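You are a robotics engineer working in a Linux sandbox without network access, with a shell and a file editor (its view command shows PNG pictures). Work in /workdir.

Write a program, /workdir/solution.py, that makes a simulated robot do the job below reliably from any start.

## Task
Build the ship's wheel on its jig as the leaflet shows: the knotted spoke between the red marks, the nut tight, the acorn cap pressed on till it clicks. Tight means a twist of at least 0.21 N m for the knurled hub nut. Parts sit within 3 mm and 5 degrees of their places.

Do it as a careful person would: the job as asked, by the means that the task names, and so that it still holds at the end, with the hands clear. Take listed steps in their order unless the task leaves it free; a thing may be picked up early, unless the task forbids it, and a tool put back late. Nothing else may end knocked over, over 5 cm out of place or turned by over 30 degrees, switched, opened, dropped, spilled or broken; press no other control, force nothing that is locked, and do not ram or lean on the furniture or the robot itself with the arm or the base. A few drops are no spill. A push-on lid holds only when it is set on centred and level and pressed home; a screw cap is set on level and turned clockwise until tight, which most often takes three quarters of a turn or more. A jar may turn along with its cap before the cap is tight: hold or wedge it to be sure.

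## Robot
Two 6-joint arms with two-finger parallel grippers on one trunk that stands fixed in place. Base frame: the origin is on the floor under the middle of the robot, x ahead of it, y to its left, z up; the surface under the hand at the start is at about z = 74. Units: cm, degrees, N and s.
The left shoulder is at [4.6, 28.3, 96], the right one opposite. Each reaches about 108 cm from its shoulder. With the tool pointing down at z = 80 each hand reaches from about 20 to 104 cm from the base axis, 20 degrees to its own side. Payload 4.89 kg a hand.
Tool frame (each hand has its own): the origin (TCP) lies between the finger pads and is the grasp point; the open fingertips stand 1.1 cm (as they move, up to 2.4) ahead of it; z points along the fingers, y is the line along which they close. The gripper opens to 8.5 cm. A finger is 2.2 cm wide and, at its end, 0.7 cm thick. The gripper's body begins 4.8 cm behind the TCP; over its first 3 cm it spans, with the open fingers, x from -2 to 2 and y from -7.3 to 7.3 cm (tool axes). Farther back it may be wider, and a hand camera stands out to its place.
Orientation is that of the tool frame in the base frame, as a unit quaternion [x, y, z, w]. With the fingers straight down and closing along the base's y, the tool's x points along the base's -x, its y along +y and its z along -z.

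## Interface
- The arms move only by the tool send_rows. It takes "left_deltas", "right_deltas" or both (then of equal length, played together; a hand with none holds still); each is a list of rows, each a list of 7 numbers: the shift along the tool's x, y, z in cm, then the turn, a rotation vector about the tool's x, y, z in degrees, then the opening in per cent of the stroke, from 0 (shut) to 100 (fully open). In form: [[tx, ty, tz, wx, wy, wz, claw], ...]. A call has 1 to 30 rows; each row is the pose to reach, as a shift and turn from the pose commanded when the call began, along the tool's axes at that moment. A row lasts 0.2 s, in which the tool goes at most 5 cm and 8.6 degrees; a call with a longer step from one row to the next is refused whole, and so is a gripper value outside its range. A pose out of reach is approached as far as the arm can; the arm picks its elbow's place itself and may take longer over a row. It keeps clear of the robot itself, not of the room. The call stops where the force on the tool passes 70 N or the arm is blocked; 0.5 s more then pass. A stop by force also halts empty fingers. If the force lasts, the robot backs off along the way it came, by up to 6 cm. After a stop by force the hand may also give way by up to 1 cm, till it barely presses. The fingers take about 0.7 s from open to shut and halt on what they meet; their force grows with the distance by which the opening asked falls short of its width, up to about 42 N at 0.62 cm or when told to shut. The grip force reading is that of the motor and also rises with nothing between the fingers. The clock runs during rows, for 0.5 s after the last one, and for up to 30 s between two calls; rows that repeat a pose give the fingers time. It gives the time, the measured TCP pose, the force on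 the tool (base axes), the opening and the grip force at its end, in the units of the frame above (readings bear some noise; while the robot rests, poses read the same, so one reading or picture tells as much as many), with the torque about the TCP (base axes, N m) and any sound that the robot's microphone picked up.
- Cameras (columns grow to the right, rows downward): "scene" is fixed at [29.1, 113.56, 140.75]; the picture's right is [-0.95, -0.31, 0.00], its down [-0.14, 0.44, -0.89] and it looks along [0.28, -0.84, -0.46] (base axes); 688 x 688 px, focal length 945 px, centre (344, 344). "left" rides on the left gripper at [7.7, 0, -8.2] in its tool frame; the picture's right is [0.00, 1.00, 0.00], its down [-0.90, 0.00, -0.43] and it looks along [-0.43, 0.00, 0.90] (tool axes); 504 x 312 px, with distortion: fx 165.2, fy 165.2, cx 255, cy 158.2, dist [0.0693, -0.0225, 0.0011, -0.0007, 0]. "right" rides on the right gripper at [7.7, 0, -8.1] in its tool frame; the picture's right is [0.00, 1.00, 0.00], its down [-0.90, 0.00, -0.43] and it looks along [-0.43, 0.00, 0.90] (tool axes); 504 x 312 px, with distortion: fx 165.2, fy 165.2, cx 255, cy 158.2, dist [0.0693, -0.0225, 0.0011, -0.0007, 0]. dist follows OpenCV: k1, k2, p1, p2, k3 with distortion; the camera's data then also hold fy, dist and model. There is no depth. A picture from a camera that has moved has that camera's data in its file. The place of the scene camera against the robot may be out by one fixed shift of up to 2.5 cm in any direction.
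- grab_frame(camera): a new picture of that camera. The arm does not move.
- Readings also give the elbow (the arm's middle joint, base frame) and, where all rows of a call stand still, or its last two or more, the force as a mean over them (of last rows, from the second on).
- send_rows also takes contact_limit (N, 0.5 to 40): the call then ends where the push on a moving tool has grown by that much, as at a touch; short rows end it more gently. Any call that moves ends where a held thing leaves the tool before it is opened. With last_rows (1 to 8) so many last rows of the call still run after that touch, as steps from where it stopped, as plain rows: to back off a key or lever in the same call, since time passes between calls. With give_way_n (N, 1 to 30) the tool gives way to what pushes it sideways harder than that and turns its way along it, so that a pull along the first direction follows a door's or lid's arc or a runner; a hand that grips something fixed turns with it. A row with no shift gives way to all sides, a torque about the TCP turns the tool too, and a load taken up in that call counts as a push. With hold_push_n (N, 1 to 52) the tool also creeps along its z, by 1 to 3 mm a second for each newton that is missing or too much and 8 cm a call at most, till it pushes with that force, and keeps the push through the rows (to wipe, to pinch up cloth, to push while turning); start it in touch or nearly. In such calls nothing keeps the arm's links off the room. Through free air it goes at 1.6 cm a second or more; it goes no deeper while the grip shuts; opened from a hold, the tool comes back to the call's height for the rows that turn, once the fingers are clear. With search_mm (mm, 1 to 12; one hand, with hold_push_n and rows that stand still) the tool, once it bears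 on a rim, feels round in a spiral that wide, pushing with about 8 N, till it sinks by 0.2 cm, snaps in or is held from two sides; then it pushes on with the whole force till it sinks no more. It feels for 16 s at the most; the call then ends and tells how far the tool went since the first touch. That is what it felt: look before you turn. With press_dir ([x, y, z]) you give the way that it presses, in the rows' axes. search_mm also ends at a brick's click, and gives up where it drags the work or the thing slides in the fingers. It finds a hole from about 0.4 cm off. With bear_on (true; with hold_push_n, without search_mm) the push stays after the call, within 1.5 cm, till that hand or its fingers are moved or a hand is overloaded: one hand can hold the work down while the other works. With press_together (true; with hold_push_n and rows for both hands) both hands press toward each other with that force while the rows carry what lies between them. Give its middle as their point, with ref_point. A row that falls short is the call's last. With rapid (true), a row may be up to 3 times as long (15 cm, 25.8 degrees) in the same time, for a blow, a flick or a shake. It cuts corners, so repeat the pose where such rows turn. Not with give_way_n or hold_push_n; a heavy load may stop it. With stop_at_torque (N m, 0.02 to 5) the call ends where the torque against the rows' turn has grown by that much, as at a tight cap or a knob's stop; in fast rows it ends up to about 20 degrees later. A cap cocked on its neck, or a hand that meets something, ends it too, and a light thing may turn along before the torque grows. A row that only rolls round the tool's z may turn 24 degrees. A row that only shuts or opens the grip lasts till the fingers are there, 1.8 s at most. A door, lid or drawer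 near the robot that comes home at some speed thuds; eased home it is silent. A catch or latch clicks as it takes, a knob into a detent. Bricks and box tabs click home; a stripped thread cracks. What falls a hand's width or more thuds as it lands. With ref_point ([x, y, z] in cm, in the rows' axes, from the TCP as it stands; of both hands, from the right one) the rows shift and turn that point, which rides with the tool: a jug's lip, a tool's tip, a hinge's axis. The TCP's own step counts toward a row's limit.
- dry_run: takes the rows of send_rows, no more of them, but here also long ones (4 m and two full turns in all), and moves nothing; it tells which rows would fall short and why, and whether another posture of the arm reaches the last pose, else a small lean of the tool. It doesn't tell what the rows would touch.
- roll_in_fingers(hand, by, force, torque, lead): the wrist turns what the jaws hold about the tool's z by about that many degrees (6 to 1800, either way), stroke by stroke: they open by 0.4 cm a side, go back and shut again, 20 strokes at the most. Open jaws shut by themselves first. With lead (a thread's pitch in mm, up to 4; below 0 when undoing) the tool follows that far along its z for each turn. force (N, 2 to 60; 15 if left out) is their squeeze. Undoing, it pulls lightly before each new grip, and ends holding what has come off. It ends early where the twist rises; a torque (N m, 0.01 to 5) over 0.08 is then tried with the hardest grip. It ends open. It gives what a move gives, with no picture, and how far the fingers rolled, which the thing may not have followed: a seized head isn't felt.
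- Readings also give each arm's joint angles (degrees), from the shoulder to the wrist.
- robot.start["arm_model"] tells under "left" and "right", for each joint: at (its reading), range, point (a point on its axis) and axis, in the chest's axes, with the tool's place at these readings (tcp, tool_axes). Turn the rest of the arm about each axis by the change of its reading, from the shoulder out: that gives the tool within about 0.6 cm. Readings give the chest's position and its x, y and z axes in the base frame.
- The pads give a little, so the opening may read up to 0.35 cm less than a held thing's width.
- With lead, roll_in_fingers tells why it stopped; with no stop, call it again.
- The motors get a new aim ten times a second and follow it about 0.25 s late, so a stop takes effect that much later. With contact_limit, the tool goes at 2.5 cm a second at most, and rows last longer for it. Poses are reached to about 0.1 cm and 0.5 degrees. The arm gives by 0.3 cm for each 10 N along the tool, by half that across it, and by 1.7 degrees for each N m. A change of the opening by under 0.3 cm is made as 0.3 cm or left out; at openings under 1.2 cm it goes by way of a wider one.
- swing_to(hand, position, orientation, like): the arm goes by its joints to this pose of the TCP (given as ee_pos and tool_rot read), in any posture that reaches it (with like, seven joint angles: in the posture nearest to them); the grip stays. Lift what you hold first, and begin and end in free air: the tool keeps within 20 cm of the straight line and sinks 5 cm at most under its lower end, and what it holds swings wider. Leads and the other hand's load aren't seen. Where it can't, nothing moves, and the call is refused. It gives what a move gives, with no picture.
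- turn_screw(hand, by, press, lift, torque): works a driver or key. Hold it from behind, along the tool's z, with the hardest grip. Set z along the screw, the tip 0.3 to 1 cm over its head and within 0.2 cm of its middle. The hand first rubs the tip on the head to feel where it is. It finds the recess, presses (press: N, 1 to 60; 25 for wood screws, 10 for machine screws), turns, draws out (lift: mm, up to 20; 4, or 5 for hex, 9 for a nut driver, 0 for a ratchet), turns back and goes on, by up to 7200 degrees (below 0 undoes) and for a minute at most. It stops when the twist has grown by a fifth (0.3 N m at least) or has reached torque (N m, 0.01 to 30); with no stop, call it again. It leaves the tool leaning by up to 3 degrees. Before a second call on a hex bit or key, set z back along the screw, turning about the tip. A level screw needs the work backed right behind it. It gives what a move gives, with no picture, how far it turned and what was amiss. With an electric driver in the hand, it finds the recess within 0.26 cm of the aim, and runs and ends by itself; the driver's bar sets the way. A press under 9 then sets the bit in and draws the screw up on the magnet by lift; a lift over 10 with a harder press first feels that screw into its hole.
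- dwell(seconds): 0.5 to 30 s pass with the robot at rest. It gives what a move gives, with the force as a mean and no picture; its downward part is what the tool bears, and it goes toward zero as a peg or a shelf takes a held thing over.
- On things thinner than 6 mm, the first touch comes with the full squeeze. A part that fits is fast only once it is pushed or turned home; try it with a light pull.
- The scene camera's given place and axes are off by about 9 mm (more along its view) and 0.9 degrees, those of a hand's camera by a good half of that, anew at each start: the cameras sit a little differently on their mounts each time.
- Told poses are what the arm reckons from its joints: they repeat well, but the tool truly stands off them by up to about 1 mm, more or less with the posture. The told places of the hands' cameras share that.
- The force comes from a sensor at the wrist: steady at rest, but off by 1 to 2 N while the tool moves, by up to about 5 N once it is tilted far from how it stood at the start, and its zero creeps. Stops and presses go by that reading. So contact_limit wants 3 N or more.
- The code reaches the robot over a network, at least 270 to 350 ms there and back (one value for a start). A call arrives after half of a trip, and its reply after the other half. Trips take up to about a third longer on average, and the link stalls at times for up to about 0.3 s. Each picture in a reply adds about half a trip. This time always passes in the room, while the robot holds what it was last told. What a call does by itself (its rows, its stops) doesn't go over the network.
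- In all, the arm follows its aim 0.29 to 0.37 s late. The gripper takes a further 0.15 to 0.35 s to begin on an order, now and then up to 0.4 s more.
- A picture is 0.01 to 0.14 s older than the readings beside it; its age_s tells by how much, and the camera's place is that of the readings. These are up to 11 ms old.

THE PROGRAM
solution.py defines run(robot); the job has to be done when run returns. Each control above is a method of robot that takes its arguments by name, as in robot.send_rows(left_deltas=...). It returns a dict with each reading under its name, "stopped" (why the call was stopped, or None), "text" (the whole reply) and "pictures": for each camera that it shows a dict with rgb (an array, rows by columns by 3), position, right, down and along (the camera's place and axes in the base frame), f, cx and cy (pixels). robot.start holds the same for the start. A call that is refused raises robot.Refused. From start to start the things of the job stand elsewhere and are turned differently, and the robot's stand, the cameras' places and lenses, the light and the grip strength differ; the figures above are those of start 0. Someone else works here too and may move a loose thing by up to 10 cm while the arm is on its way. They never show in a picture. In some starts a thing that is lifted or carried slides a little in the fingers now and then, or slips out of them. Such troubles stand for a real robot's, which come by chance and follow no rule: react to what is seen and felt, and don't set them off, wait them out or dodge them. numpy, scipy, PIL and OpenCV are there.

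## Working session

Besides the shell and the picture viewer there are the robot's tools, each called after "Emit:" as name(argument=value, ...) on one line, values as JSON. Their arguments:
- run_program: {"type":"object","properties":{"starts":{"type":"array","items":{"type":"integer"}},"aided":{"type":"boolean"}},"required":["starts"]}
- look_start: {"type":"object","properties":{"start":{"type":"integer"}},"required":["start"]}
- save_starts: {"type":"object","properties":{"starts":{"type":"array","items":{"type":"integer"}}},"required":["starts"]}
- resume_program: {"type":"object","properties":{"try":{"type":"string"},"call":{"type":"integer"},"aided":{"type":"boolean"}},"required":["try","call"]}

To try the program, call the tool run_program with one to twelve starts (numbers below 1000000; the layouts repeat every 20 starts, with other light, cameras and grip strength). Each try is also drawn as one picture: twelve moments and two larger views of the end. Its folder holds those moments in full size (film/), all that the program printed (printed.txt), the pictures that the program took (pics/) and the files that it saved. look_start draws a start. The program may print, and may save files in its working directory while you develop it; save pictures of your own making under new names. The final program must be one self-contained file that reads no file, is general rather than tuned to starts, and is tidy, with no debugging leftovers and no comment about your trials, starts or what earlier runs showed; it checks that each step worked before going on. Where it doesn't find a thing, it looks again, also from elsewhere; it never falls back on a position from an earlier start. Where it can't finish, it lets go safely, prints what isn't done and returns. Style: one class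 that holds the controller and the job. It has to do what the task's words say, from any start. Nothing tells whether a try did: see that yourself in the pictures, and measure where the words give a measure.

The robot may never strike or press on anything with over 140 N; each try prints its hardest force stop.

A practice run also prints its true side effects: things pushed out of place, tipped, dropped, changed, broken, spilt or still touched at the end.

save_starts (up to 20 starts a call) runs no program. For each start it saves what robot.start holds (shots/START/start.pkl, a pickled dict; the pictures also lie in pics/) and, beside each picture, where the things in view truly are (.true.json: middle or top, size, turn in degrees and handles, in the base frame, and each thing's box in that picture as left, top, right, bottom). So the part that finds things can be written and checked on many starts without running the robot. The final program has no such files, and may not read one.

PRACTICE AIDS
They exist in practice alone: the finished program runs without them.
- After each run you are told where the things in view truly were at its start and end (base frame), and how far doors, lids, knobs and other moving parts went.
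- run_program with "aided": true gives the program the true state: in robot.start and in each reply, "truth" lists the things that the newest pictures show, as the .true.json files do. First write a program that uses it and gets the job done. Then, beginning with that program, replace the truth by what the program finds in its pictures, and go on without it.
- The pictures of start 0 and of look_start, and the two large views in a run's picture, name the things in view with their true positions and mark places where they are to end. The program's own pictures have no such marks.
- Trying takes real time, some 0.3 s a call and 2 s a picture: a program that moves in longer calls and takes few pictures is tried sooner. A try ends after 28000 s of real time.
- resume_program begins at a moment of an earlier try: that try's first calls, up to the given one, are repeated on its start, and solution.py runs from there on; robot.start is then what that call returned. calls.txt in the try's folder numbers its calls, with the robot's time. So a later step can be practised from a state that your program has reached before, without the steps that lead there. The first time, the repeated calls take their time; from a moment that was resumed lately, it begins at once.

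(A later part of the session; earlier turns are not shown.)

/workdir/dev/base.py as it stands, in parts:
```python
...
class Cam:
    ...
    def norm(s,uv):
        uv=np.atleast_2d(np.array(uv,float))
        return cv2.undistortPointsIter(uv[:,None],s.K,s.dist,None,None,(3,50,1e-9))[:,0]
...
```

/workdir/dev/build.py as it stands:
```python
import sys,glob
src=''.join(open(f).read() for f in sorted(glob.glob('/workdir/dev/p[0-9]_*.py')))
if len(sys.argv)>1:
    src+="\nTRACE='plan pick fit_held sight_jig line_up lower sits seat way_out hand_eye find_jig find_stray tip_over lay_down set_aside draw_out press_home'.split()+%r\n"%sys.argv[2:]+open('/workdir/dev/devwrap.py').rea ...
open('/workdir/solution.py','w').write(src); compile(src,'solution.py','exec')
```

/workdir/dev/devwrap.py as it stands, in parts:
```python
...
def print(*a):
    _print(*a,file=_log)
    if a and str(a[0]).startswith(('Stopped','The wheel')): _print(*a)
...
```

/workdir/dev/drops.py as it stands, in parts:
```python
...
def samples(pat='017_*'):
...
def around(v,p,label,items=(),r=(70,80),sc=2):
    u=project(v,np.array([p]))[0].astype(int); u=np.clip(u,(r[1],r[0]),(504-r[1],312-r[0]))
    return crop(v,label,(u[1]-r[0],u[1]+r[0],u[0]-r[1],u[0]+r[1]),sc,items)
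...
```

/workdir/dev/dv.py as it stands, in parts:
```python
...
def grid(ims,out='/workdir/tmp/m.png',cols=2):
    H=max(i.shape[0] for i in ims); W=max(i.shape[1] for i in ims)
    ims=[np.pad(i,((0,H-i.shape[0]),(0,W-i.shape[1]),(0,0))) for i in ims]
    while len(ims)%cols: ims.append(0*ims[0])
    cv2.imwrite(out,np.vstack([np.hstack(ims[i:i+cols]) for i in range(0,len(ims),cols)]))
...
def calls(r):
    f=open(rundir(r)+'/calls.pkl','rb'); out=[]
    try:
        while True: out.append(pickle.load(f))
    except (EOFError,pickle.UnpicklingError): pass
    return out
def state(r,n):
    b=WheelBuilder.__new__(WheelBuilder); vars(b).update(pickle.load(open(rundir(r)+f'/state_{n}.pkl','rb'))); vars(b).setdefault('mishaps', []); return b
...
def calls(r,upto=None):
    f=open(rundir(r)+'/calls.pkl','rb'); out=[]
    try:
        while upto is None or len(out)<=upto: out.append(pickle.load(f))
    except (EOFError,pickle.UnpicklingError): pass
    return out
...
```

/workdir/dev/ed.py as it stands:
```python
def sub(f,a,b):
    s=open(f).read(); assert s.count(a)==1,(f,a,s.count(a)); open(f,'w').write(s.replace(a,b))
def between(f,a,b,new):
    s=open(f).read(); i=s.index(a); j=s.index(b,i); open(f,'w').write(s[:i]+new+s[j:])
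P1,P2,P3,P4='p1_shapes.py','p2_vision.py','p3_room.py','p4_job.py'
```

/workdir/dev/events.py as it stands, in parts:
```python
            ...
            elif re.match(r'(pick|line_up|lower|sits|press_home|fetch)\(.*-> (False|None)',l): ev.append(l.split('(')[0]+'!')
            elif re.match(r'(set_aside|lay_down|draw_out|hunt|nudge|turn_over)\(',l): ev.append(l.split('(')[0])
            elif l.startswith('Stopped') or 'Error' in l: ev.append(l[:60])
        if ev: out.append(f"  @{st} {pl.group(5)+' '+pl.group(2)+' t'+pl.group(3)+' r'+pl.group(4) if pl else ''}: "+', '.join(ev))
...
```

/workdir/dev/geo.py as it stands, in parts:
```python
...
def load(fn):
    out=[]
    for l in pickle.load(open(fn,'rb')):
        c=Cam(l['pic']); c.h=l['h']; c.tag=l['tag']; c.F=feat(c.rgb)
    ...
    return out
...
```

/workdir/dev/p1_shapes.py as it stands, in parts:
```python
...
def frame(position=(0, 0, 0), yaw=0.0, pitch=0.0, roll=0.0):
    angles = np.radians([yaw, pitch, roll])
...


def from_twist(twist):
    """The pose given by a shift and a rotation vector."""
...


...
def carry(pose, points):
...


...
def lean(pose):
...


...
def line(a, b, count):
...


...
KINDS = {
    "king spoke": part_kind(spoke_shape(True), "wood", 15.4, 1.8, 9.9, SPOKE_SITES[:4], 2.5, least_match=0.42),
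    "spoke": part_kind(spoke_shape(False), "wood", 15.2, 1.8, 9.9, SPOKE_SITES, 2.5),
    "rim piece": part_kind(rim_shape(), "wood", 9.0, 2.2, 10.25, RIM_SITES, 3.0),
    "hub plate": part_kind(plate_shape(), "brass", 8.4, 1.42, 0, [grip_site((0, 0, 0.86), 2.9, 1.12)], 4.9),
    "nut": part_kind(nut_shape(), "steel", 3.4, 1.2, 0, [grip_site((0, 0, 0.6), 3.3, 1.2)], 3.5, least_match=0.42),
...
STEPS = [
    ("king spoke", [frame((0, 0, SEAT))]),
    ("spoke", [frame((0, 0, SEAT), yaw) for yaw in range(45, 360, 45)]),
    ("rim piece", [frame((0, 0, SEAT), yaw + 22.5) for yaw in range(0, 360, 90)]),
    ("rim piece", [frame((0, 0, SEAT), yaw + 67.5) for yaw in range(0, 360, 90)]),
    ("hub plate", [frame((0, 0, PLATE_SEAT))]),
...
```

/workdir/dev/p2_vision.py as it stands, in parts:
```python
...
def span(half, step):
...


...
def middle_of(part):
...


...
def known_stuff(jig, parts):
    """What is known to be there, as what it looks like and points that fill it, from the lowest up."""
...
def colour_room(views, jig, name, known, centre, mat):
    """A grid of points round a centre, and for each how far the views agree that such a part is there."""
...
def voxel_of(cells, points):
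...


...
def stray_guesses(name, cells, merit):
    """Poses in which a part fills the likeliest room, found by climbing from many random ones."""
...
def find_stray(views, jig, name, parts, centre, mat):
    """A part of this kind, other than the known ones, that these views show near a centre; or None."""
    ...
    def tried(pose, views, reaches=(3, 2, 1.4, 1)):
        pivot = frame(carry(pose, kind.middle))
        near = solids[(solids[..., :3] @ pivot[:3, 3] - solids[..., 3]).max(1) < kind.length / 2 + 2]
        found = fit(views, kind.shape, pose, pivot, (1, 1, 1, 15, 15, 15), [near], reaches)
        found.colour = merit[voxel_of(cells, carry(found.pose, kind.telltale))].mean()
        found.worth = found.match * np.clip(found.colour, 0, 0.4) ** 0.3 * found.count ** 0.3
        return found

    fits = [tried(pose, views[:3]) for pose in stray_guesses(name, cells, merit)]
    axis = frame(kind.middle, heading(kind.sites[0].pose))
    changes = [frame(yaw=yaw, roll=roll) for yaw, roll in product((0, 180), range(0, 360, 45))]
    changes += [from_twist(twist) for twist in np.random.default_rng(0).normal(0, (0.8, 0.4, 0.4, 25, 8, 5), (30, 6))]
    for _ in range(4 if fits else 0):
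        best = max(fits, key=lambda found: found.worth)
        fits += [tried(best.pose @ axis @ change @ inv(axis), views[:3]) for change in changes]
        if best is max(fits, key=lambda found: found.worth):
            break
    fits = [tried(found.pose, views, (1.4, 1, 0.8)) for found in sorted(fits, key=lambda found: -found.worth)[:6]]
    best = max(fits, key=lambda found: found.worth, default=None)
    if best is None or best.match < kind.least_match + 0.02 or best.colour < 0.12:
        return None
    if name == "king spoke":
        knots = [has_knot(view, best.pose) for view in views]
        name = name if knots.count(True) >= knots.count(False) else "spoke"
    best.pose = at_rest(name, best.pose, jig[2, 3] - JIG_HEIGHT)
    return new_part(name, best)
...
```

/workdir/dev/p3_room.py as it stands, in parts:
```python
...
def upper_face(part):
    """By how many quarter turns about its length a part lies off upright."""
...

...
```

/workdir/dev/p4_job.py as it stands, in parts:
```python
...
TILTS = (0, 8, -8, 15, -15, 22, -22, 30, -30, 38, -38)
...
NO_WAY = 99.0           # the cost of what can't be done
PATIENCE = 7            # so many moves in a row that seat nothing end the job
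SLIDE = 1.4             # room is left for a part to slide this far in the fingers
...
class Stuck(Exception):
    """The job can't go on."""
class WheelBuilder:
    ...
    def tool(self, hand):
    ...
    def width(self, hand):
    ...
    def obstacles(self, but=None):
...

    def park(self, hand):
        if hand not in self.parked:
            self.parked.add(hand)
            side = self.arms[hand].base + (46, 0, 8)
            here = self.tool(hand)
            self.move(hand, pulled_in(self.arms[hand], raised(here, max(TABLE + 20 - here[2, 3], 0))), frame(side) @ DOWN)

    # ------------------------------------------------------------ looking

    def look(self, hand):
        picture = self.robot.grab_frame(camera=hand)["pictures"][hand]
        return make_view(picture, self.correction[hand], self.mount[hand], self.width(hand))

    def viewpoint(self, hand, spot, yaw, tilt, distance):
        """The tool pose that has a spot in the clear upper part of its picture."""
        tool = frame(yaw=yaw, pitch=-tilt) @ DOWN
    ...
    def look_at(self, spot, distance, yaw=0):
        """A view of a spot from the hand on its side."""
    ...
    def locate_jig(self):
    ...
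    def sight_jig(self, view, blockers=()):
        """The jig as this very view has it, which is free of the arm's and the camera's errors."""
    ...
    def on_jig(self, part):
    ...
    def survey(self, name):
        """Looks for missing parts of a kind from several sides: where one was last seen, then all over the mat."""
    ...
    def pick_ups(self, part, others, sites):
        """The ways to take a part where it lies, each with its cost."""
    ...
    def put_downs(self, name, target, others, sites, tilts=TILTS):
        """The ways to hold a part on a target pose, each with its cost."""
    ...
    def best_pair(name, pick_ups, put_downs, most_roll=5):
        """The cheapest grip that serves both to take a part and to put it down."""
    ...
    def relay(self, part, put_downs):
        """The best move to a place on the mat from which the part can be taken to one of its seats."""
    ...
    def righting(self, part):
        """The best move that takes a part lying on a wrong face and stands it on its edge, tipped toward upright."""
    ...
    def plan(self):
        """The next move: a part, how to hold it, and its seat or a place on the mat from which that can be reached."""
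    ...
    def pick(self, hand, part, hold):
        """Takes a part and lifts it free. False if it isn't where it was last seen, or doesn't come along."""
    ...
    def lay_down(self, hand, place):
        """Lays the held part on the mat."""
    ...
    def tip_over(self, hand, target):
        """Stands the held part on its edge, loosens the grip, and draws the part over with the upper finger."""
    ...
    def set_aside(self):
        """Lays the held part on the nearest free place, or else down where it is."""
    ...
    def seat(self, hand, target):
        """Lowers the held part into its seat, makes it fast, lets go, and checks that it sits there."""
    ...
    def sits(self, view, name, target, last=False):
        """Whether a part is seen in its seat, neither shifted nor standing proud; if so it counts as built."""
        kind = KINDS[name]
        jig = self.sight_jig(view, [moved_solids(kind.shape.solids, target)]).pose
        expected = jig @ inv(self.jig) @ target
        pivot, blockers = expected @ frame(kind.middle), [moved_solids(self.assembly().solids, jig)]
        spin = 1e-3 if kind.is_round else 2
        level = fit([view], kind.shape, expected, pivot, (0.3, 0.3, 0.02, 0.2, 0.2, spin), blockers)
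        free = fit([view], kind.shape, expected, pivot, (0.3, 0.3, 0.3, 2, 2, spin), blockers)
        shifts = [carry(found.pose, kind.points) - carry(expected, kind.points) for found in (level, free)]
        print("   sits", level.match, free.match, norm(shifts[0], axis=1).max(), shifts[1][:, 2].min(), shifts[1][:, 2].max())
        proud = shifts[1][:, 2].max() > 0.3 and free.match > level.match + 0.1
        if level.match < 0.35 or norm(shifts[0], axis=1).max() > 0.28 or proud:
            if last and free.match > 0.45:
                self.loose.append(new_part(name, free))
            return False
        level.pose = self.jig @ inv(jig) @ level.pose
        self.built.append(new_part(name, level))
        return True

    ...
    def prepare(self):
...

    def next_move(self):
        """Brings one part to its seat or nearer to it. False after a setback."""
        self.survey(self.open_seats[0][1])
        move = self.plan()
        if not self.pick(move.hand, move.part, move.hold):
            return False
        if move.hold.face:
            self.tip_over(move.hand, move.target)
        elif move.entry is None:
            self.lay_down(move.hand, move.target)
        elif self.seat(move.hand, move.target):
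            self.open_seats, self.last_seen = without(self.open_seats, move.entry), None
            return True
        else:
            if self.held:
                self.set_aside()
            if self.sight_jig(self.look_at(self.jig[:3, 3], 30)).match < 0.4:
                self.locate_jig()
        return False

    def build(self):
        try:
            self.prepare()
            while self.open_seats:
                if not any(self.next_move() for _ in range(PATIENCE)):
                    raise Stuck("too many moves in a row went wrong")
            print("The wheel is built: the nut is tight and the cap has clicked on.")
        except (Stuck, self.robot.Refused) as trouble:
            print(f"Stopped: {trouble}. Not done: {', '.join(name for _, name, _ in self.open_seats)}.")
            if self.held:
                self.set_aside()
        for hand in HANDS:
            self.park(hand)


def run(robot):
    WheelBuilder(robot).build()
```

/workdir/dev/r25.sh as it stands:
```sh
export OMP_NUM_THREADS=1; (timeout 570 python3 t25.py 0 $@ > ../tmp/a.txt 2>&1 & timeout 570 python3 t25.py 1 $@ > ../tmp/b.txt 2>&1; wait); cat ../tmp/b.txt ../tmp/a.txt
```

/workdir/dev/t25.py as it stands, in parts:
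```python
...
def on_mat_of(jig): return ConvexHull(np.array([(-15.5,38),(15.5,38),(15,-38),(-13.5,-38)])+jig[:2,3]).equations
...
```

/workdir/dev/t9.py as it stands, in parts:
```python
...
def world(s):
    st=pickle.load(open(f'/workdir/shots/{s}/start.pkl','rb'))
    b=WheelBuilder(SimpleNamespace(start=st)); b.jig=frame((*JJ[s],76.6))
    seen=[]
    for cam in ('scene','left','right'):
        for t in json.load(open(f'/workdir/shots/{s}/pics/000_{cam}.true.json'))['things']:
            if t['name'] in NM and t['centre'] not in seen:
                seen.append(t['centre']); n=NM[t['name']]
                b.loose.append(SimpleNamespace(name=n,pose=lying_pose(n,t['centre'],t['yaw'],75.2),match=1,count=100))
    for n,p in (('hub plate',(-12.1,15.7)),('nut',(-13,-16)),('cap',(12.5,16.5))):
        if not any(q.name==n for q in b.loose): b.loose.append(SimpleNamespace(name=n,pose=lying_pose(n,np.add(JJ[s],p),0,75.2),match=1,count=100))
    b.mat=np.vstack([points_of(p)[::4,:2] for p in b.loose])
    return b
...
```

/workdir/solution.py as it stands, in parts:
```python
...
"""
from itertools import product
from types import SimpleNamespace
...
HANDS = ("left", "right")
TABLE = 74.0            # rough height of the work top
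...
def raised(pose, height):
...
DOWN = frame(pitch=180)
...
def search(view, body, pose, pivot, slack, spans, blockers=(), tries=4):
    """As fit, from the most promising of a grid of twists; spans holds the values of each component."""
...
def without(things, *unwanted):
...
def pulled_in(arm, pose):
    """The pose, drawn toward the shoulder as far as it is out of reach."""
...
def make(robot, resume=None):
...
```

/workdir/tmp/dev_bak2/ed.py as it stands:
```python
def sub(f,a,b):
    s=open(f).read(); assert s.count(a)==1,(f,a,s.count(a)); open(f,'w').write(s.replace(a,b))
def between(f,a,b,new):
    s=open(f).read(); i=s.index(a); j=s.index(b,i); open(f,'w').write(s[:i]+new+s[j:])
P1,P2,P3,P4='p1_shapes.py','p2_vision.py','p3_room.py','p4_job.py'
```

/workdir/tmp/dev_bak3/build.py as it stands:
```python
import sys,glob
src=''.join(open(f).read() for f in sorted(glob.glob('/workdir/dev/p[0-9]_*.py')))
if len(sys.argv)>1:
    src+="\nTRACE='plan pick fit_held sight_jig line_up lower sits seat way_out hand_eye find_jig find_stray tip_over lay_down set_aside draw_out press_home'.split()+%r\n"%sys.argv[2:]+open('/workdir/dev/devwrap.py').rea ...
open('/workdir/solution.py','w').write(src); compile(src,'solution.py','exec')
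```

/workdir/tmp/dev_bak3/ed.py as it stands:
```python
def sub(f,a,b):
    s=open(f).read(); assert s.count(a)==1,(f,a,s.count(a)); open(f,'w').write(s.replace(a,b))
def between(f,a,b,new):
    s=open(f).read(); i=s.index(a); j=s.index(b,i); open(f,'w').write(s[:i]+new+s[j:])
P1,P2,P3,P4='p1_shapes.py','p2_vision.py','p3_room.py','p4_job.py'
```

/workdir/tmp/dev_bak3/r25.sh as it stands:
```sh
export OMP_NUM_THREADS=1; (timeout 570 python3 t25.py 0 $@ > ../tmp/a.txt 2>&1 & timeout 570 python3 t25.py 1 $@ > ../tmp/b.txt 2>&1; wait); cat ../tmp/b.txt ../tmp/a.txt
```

View /workdir/tmp/m.png

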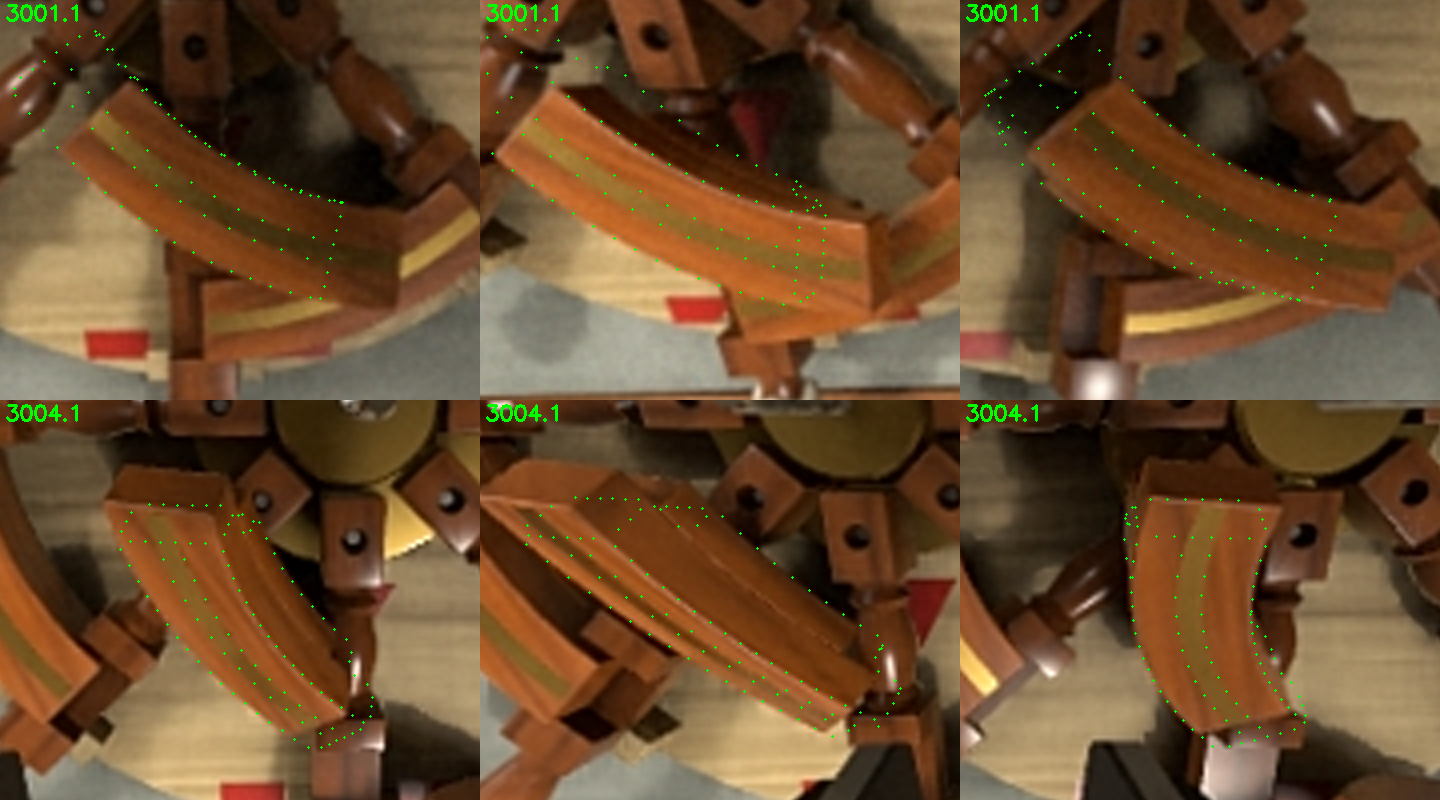

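```bash
cd /workdir/dev && cat > /tmp/e.py <<'E'
from ed import *
sub(P2,'''    changes += [from_twist(twist) for twist in np.random.default_rng(0).normal(0, (0.8, 0.4, 0.4, 25, 8, 5), (30, 6))]
    for _ in range(4 if fits else 0):
        best = max(fits, key=lambda found: found.worth)
        fits += [tried(best.pose @ axis @ change @ inv(axis), views[:3]) for change in changes]
''','''    changes += [from_twist(twist) for twist in np.random.default_rng(0).normal(0, (0.8, 0.4, 0.4, 25, 8, 5), (30, 6))]
    changes = [axis @ change @ inv(axis) for change in changes]
    changes += [frame(yaw=5.4 * slide) if name == "rim piece" else frame((slide, 0, 0)) for slide in span(2.2, 0.4)]
    for _ in range(4 if fits else 0):
        best = max(fits, key=lambda found: found.worth)
        fits += [tried(best.pose @ change, views[:3]) for change in changes]
''')
E
PYTHONPATH=. python3 /tmp/e.py && bash r25.sh
```

```text
0.63 0.75 0.79 0.72 
3000.4 hub p m0.60 n135 err-1.0 lean33/None z78.0 | 0.78 0.73 0.78 0.71 3001.4 none 
3001.5 nut m0.68 n82 err-1.0 lean0/None z75.8 | 
3001.6 hub p m0.72 n142 err-1.0 lean0/None z75.9 | 0.75 0.70 0.73 0.80 
3007.4 cap m0.87 n37 err-1.0 lean0/None z76.3 | 0.68 0.68 0.68 0.68 0.75 117s
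0.81 0.76 0.82 0.81 
3004.4 cap m0.76 n34 err-1.0 lean90/None z76.1 | 
3004.5 nut m0.72 n79 err-1.0 lean41/None z76.5 | 
3004.6 hub p m0.73 n142 err-1.0 lean0/None z75.9 | 0.76 0.74 0.65 0.76 
3005.4 cap m0.64 n38 err-1.0 lean90/None z75.9 | 
3005.5 nut m0.55 n82 err-1.0 lean0/None z75.8 | 
3005.6 hub p m0.61 n141 err-1.0 lean0/None z75.9 | 0.69 0.72 0.68 0.67 0.66 
3011.5 cap m0.73 n37 err-1.0 lean0/None z76.3 | 0.76 0.74 0.73 0.77 0.70 3018.5 none 140s
```

```bash
cd /workdir/dev && cat > t31.py <<'E'
import dv
from drops import *
from t25 import on_mat_of
S={s.id:s for s in samples('017_start30[01][18]')}
F={**pickle.load(open('/workdir/tmp/found0.pkl','rb')),**pickle.load(open('/workdir/tmp/found1.pkl','rb'))}
ims=[]
for k in ('3001.4','3018.5'):
    s=S[k]
    prev=[p for i,p in F.items() if i[:4]==k[:4] and i<k]
    real=[p for p in s.built+s.loose if not hasattr(p,'fake')]+prev
    print(k,s.true,s.last)
    kind=KINDS[s.name]
    cells,merit=colour_room(s.views,s.jig,s.name,known_stuff(s.jig,real),s.last,on_mat_of(s.jig))
    G=stray_guesses(s.name,cells,merit)
    print(len(G),[(carry(g,kind.middle).round(1).tolist(),round(float(merit[voxel_of(cells,carry(g,kind.telltale))].mean()),2)) for g in G[:8]])
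    log=[]; f0=dv.fit
    def spy(*a,**k):
        r=f0(*a,**k); log.append(r); return r
    dv.fit=spy; r=dv.find_stray(s.views,s.jig,s.name,real,s.last,on_mat_of(s.jig)); dv.fit=f0
    for r in log[-6:]+sorted(log[:-6],key=lambda r:-r.match)[:4]: print('  ',carry(r.pose,kind.middle),round(lean(r.pose)),'m %.2f c %.2f n %d w %.2f'%(r.match,r.colour,r.count,r.worth))
    for v in s.views[:3]:
        ims.append(around(v,np.r_[s.last[:2],79],k,[(kind.shape,log[-6].pose,(0,255,0))] if log else [],r=(70,80),sc=3))
grid(ims,cols=3)
E
python3 t31.py
```

```text
3001.4 None [ 70.33 -12.65  87.06]
46 [([70.3, -11.9, 81.0], 0.36), ([70.0, -12.2, 81.1], 0.33), ([70.2, -12.0, 80.9], 0.34), ([70.4, -12.0, 80.2], 0.34), ([70.1, -11.9, 80.2], 0.34), ([70.2, -12.3, 79.9], 0.33), ([70.5, -12.0, 80.3], 0.36), ([70.0, -11.3, 82.1], 0.34)]
   [ 70.01 -12.37  81.35] 43 m 0.40 c 0.32 n 36 w 0.83
   [ 70.01 -12.36  81.34] 43 m 0.40 c 0.32 n 37 w 0.84
   [ 70.01 -12.36  81.34] 43 m 0.40 c 0.32 n 37 w 0.85
   [ 70.01 -12.36  81.35] 43 m 0.40 c 0.32 n 36 w 0.83
   [ 70.01 -12.36  81.35] 43 m 0.40 c 0.32 n 36 w 0.83
   [ 70.02 -12.36  81.34] 43 m 0.41 c 0.32 n 37 w 0.85
   [ 70.02 -12.36  81.36] 43 m 0.57 c 0.32 n 36 w 1.18
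   [ 70.02 -12.36  81.34] 43 m 0.56 c 0.32 n 36 w 1.16
   [ 70.02 -12.36  81.34] 43 m 0.56 c 0.32 n 36 w 1.16
   [ 70.02 -12.36  81.34] 43 m 0.55 c 0.32 n 36 w 1.15
3018.5 None [68.61 19.88 81.  ]
32 [([79.5, 4.1, 79.6], 0.16), ([79.5, 4.3, 79.8], 0.15), ([79.3, 4.9, 79.9], 0.13), ([79.2, 4.0, 79.6], 0.15), ([79.5, 4.2, 79.9], 0.13), ([79.5, 4.2, 79.9], 0.16), ([78.9, 4.7, 80.0], 0.15), ([79.2, 4.5, 79.7], 0.16)]
   [79.    5.23 79.73] 161 m 0.36 c 0.14 n 30 w 0.55
   [78.84  5.38 79.84] 152 m 0.34 c 0.13 n 33 w 0.53
   [79.02  5.2  79.7 ] 160 m 0.36 c 0.14 n 30 w 0.56
   [78.85  5.39 79.84] 151 m 0.34 c 0.13 n 33 w 0.53
   [78.85  5.39 79.84] 151 m 0.34 c 0.13 n 33 w 0.53
   [78.85  5.39 79.84] 151 m 0.34 c 0.13 n 33 w 0.53
   [79.75  4.56 79.22] 37 m 0.54 c -0.39 n 19 w 0.00
   [79.75  4.56 79.22] 37 m 0.54 c -0.39 n 19 w 0.00
   [79.89  4.19 79.43] 18 m 0.52 c -0.26 n 15 w 0.00
   [79.58  4.56 79.26] 50 m 0.50 c -0.27 n 21 w 0.00
```

View /workdir/tmp/m.png

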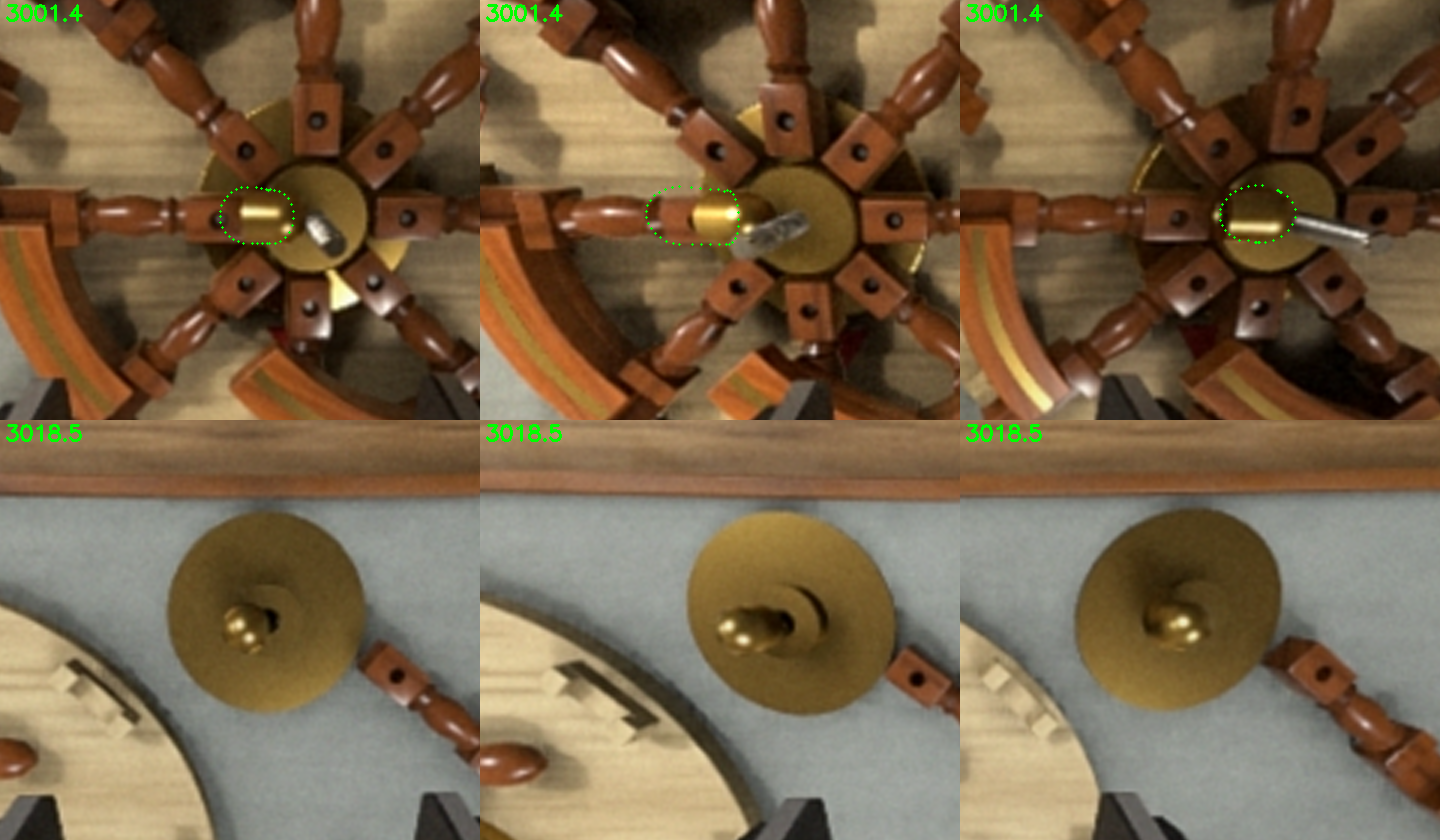

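```bash
cd /workdir/dev && cat > /tmp/e.py <<'E'
from ed import *
sub(P2,'''    fits = [tried(pose, views[:3]) for pose in stray_guesses(name, cells, merit)]''','''    few = views if kind.is_round else views[:3]
    fits = [tried(pose, few) for pose in stray_guesses(name, cells, merit)]''')
sub(P2,"tried(best.pose @ change, views[:3])","tried(best.pose @ change, few)")
E
PYTHONPATH=. python3 /tmp/e.py && bash r25.sh
cat > t32.py <<'E'
from drops import *
F={**pickle.load(open('/workdir/tmp/found0.pkl','rb')),**pickle.load(open('/workdir/tmp/found1.pkl','rb'))}
for d in sorted(glob.glob('/workdir/runs/017_*'))[int(sys.argv[1])::2]:
    S=samples(os.path.basename(d)); line=[]
    n=max(int(f.split('_')[-1][:-4]) for f in glob.glob(d+'/state_*.pkl'))
    for s in S:
        if s.id not in F: continue
        b=state(d,n); b.jig=s.jig; b.built=list(s.built); P=F[s.id]
        b.loose=[p for p in s.loose if not hasattr(p,'fake')]+[P]
        if not hasattr(b,'mat') or not len(b.mat): b.mat=np.array([(-15.5,38),(15.5,38),(15,-38),(-13.5,-38)])+b.jig[:2,3]
        t0=time.time()
        seats=[(k,nm,se) for k,(nm,ss) in enumerate(STEPS) for se in ss if nm==s.name and all(norm(carry(b.jig@se,KINDS[nm].middle)-middle_of(q))>1 for q in b.built)]
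        site=KINDS[s.name].sites[:1]; tilts=TILTS[:1] if s.name in ('nut','cap') else TILTS
        if upper_face(P): m=b.righting(P); how='T'
        else:
            downs=sum((b.put_downs(s.name,b.jig@e[2],b.obstacles(but=P),site,tilts) for e in seats),[])
            m=b.best_pair(s.name,b.pick_ups(P,b.obstacles(but=P),site),downs); how='D'
            if m.cost>9: m=min(m,b.relay(P,downs),key=lambda m:m.cost); how='R'
        line.append(f"{s.id}{s.name[0]} l{lean(P.pose):.0f}{'J' if b.on_jig(P) else ''} {how}{m.cost:.0f}"+(' ***' if m.cost>=NO_WAY else ''))
    print(' | '.join(line),flush=True)
E
```

```text
0.63 0.75 0.79 0.72 
3000.4 hub p m0.60 n134 err-1.0 lean33/None z78.0 | 0.78 0.73 0.78 0.71 3001.4 none 
3001.5 nut m0.68 n82 err-1.0 lean0/None z75.8 | 
3001.6 hub p m0.72 n142 err-1.0 lean0/None z75.9 | 0.75 0.70 0.73 0.80 
3007.4 cap m0.88 n37 err-1.0 lean0/None z76.3 | 0.68 0.68 0.68 0.68 0.75 126s
0.81 0.76 0.82 0.81 
3004.4 cap m0.76 n34 err-1.0 lean90/None z76.1 | 
3004.5 nut m0.72 n79 err-1.0 lean41/None z76.5 | 
3004.6 hub p m0.73 n142 err-1.0 lean0/None z75.9 | 0.76 0.74 0.65 0.76 
3005.4 cap m0.64 n37 err-1.0 lean90/None z75.9 | 
3005.5 nut m0.55 n83 err-1.0 lean0/None z75.8 | 
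3005.6 hub p m0.62 n141 err-1.0 lean0/None z75.9 | 0.69 0.72 0.68 0.67 0.66 
3011.5 cap m0.73 n37 err-1.0 lean0/None z76.3 | 0.76 0.74 0.73 0.77 0.70 3018.5 none 145s
```

```bash
cd /workdir/dev && export OMP_NUM_THREADS=1; (timeout 570 python3 t32.py 0 > ../tmp/a.txt 2>&1 & timeout 570 python3 t32.py 1 > ../tmp/b.txt 2>&1; wait); cat ../tmp/a.txt ../tmp/b.txt
```

```text
Traceback (most recent call last):
  File "/workdir/dev/t32.py", line 5, in <module>
    n=max(int(f.split('_')[-1][:-4]) for f in glob.glob(d+'/state_*.pkl'))
ValueError: max() iterable argument is empty
Traceback (most recent call last):
  File "/workdir/dev/t32.py", line 5, in <module>
    n=max(int(f.split('_')[-1][:-4]) for f in glob.glob(d+'/state_*.pkl'))
ValueError: max() iterable argument is empty
```

```bash
cd /workdir/dev && python3 - <<'E'
s=open('t32.py').read()
s=s.replace("    n=max(int(f.split('_')[-1][:-4]) for f in glob.glob(d+'/state_*.pkl'))\n","    st=calls(d,0)[0][2]\n")
s=s.replace("b=state(d,n);","b=WheelBuilder(SimpleNamespace(start=st));")
open('t32.py','w').write(s)
E
export OMP_NUM_THREADS=1; (timeout 570 python3 t32.py 0 > ../tmp/a.txt 2>&1 & timeout 570 python3 t32.py 1 > ../tmp/b.txt 2>&1; wait); cat ../tmp/a.txt ../tmp/b.txt
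```

```text
3000.0r l4J D4 | 3000.1r l89 T4 | 3000.2r l0 D2 | 3000.3r l57 R16 | 3000.4h l33 D1
3004.0r l105 T4 | 3004.1r l36J R7 | 3004.2r l61 T7 | 3004.3r l90 T2 | 3004.4c l90 T18 | 3004.5n l41 D7 | 3004.6h l0 D1
3007.0s l91J T3 | 3007.1s l26 D5 | 3007.2s l90J T8 | 3007.3r l11 R16 | 3007.4c l0 D1
3011.0s l19 D4 | 3011.1s l91 T2 | 3011.2s l0J R13 | 3011.3s l8J D4 | 3011.4r l36J D7 | 3011.5c l0 D2
3001.0r l89 T2 | 3001.1r l9J D4 | 3001.2r l0 D2 | 3001.3r l176 T2 | 3001.5n l0 D1 | 3001.6h l0 D2
3005.0r l36J R13 | 3005.1r l32J D6 | 3005.2r l41 D4 | 3005.3r l41 D7 | 3005.4c l90 T2 | 3005.5n l0 D1 | 3005.6h l0 D1
3009.0s l49 T6 | 3009.1s l13 D6 | 3009.2s l8J D4 | 3009.3s l12J D4 | 3009.4r l90 T2
3018.0s l2J R10 | 3018.1s l178 T3 | 3018.2s l0 D2 | 3018.3s l20J D9 | 3018.4r l42J R12
```

```bash
cd /workdir/dev && cat > /tmp/e.py <<'E'
from ed import *
between(P4,'    def park(self, hand):','    # ------------------------------------------------------------ looking','''    def rise(self, hand, height):
        here = self.tool(hand)
        if here[2, 3] < TABLE + height:
            self.move(hand, pulled_in(self.arms[hand], raised(here, TABLE + height - here[2, 3])))

    def park(self, hand):
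        if hand not in self.parked:
            self.parked.add(hand)
            self.rise(hand, 20)
            self.move(hand, frame(self.arms[hand].base + (46, 0, 8)) @ DOWN)

''')
between(P4,'    def next_move(self):','def run(robot):','''    def next_move(self):
        """Brings one part to its seat or nearer to it. True if it is seated."""
        self.survey(self.open_seats[0][1])
        move = self.plan()
        taken = self.pick(move.hand, move.part, move.hold)
        if taken and move.hold.face:
            self.tip_over(move.hand, move.target)
        elif taken and move.entry is None:
            self.lay_down(move.hand, move.target)
        elif taken and self.seat(move.hand, move.target):
            self.open_seats, self.last_seen = without(self.open_seats, move.entry), None
            return True
        elif self.held:
            self.set_aside()
        self.rise(move.hand, 14)
        if taken and (move.entry or self.on_jig(move.part)):
            self.check_jig()
        return False

    def check_jig(self):
        """Looks whether the jig still stands where it stood."""
        found = self.sight_jig(self.look_at(self.jig[:3, 3], 30))
        if found.match < 0.4:
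            self.locate_jig()

    def build(self):
        try:
            self.prepare()
            while self.open_seats:
                if not any(self.next_move() for _ in range(PATIENCE)):
                    raise Stuck("too many moves in a row went wrong")
            print("The wheel is built: the nut is tight and the cap has clicked on.")
        except (Stuck, self.robot.Refused) as trouble:
            print(f"Stopped: {trouble}. Not done: {', '.join(name for _, name, _ in self.open_seats)}.")
        with suppress(self.robot.Refused):
            if self.held:
                self.set_aside()
            for hand in HANDS:
                self.park(hand)


''')
sub(P1,"from itertools import product","from contextlib import suppress\nfrom itertools import product")
sub(P4,"PATIENCE = 7 ","PATIENCE = 10")
sub(P4,'''        print("   sits", level.match, free.match, norm(shifts[0], axis=1).max(), shifts[1][:, 2].min(), shifts[1][:, 2].max())\n''','')
E
PYTHONPATH=. python3 /tmp/e.py; sed -n 1,12p p4_job.py
cat > eslip.py <<'E'
CAP=7000
def run(robot):
    b=make(robot)
    rng=np.random.default_rng(int(robot.start['pictures']['left']['rgb'].astype(int).sum())%100003)
    when=set(rng.choice(8,2,replace=False))|set(8+rng.choice(8,2,replace=False))|{int(rng.integers(16,19))}
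    print('FORCED',sorted(map(int,when)))
    travel,send=b.travel,b.send; S=SimpleNamespace(on=False)
    def my_travel(self,hand,goal):
        n=19-len(b.open_seats); S.on=bool(b.held) and n in when and not b.held.hold.face
        if S.on: when.discard(n)
        return travel(hand,goal)
    def my_send(self,hand,poses,**k):
        if not (S.on and b.held and hand==b.held.hand): return send(hand,poses,**k)
        S.on=False; name=b.held.name
        send(hand,poses[:int(rng.integers(1,len(poses)+1))])
        if b.held:
            print('FORCED DROP',name,b.last_seen); b.opening[hand]=b.width(hand)+1.3; send(hand,[b.aim[hand]]); b.held=None
        return 'dropped'
    WheelBuilder.travel=my_travel; WheelBuilder.send=my_send
    b.build()
E
python3 - <<'E'
s=open('/workdir/dev/events.py').read()
s=s.replace("(set_aside|lay_down|draw_out|hunt|nudge|turn_over)","(set_aside|lay_down|draw_out|tip_over|find_jig)")
s=s.replace("            elif l.startswith('Stopped')","            elif l.startswith('FORCED DROP'): ev.append('F'+l[l.index('['):])\n            elif l.startswith('find_stray'): ev.append('stray:'+(' '.join(re.search(r'(l[\\d.]+)\\] match=([\\d.]+)',l).groups()) if 'None' not in l else '-'))\n            elif l.startswith('Stopped')")
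open('/workdir/dev/events.py','w').write(s)
E
python3 build.py eslip.py; stat -c '%y %n' ../runs/016_*/solution.py ../runs/016_*/film.png | cut -c12-19,36- | sort | tr '\n' ' '; df -h /workdir | tail -1
```

```text
# ---------------------------------------------------------------- the controller and the job

TILTS = (0, 8, -8, 15, -15, 22, -22, 30, -30, 38, -38)
ROLLS = (0, 5, -5, 10, -10, 15, -15)
TIP = 40                # from this roll on, a finger can draw a part over on to its next face
NO_WAY = 99.0           # the cost of what can't be done
PATIENCE = 10           # so many moves in a row that seat nothing end the job
SLIDE = 1.4             # room is left for a part to slide this far in the fingers
# Places on the mat to look at, in the jig's frame.
LOOKOUTS = [(-3, 25), (8, 27), (-3, -25), (8, -27)]
00:00:00 ../runs/016_start2000/film.png 00:00:00 ../runs/016_start2002/film.png 00:00:00 ../runs/016_start2003/film.png 00:00:00 ../runs/016_start2005/film.png 00:00:00 ../runs/016_start2007/film.png 00:00:00 ../runs/016_start2009/film.png 00:00:00 ../runs/016_start2010/film.png 00:00:00 ../runs/016_start2011/film.png 00:00:00 ../runs/016_start2013/film.png 00:00:00 ../runs/016_start2016/film.png 00:00:00 ../runs/016_start2017/film.png 00:00:00 ../runs/016_start2018/film.png 23:06:01 ../runs/016_start2000/solution.py 23:06:03 ../runs/016_start2003/solution.py 23:06:03 ../runs/016_start2010/solution.py 23:06:03 ../runs/016_start2018/solution.py 23:06:28 ../runs/016_start2017/solution.py 23:06:29 ../runs/016_start2013/solution.py 23:06:30 ../runs/016_start2011/solution.py 23:06:30 ../runs/016_start2016/solution.py 23:06:55 ../runs/016_start2002/solution.py 23:06:56 ../runs/016_start2007/solution.py 23:06:56 ../runs/016_start2009/solution.py 23:06:57 ../runs/016_start2005/solution.py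 /dev/vda        252G  4.1G   78G   5% /
```

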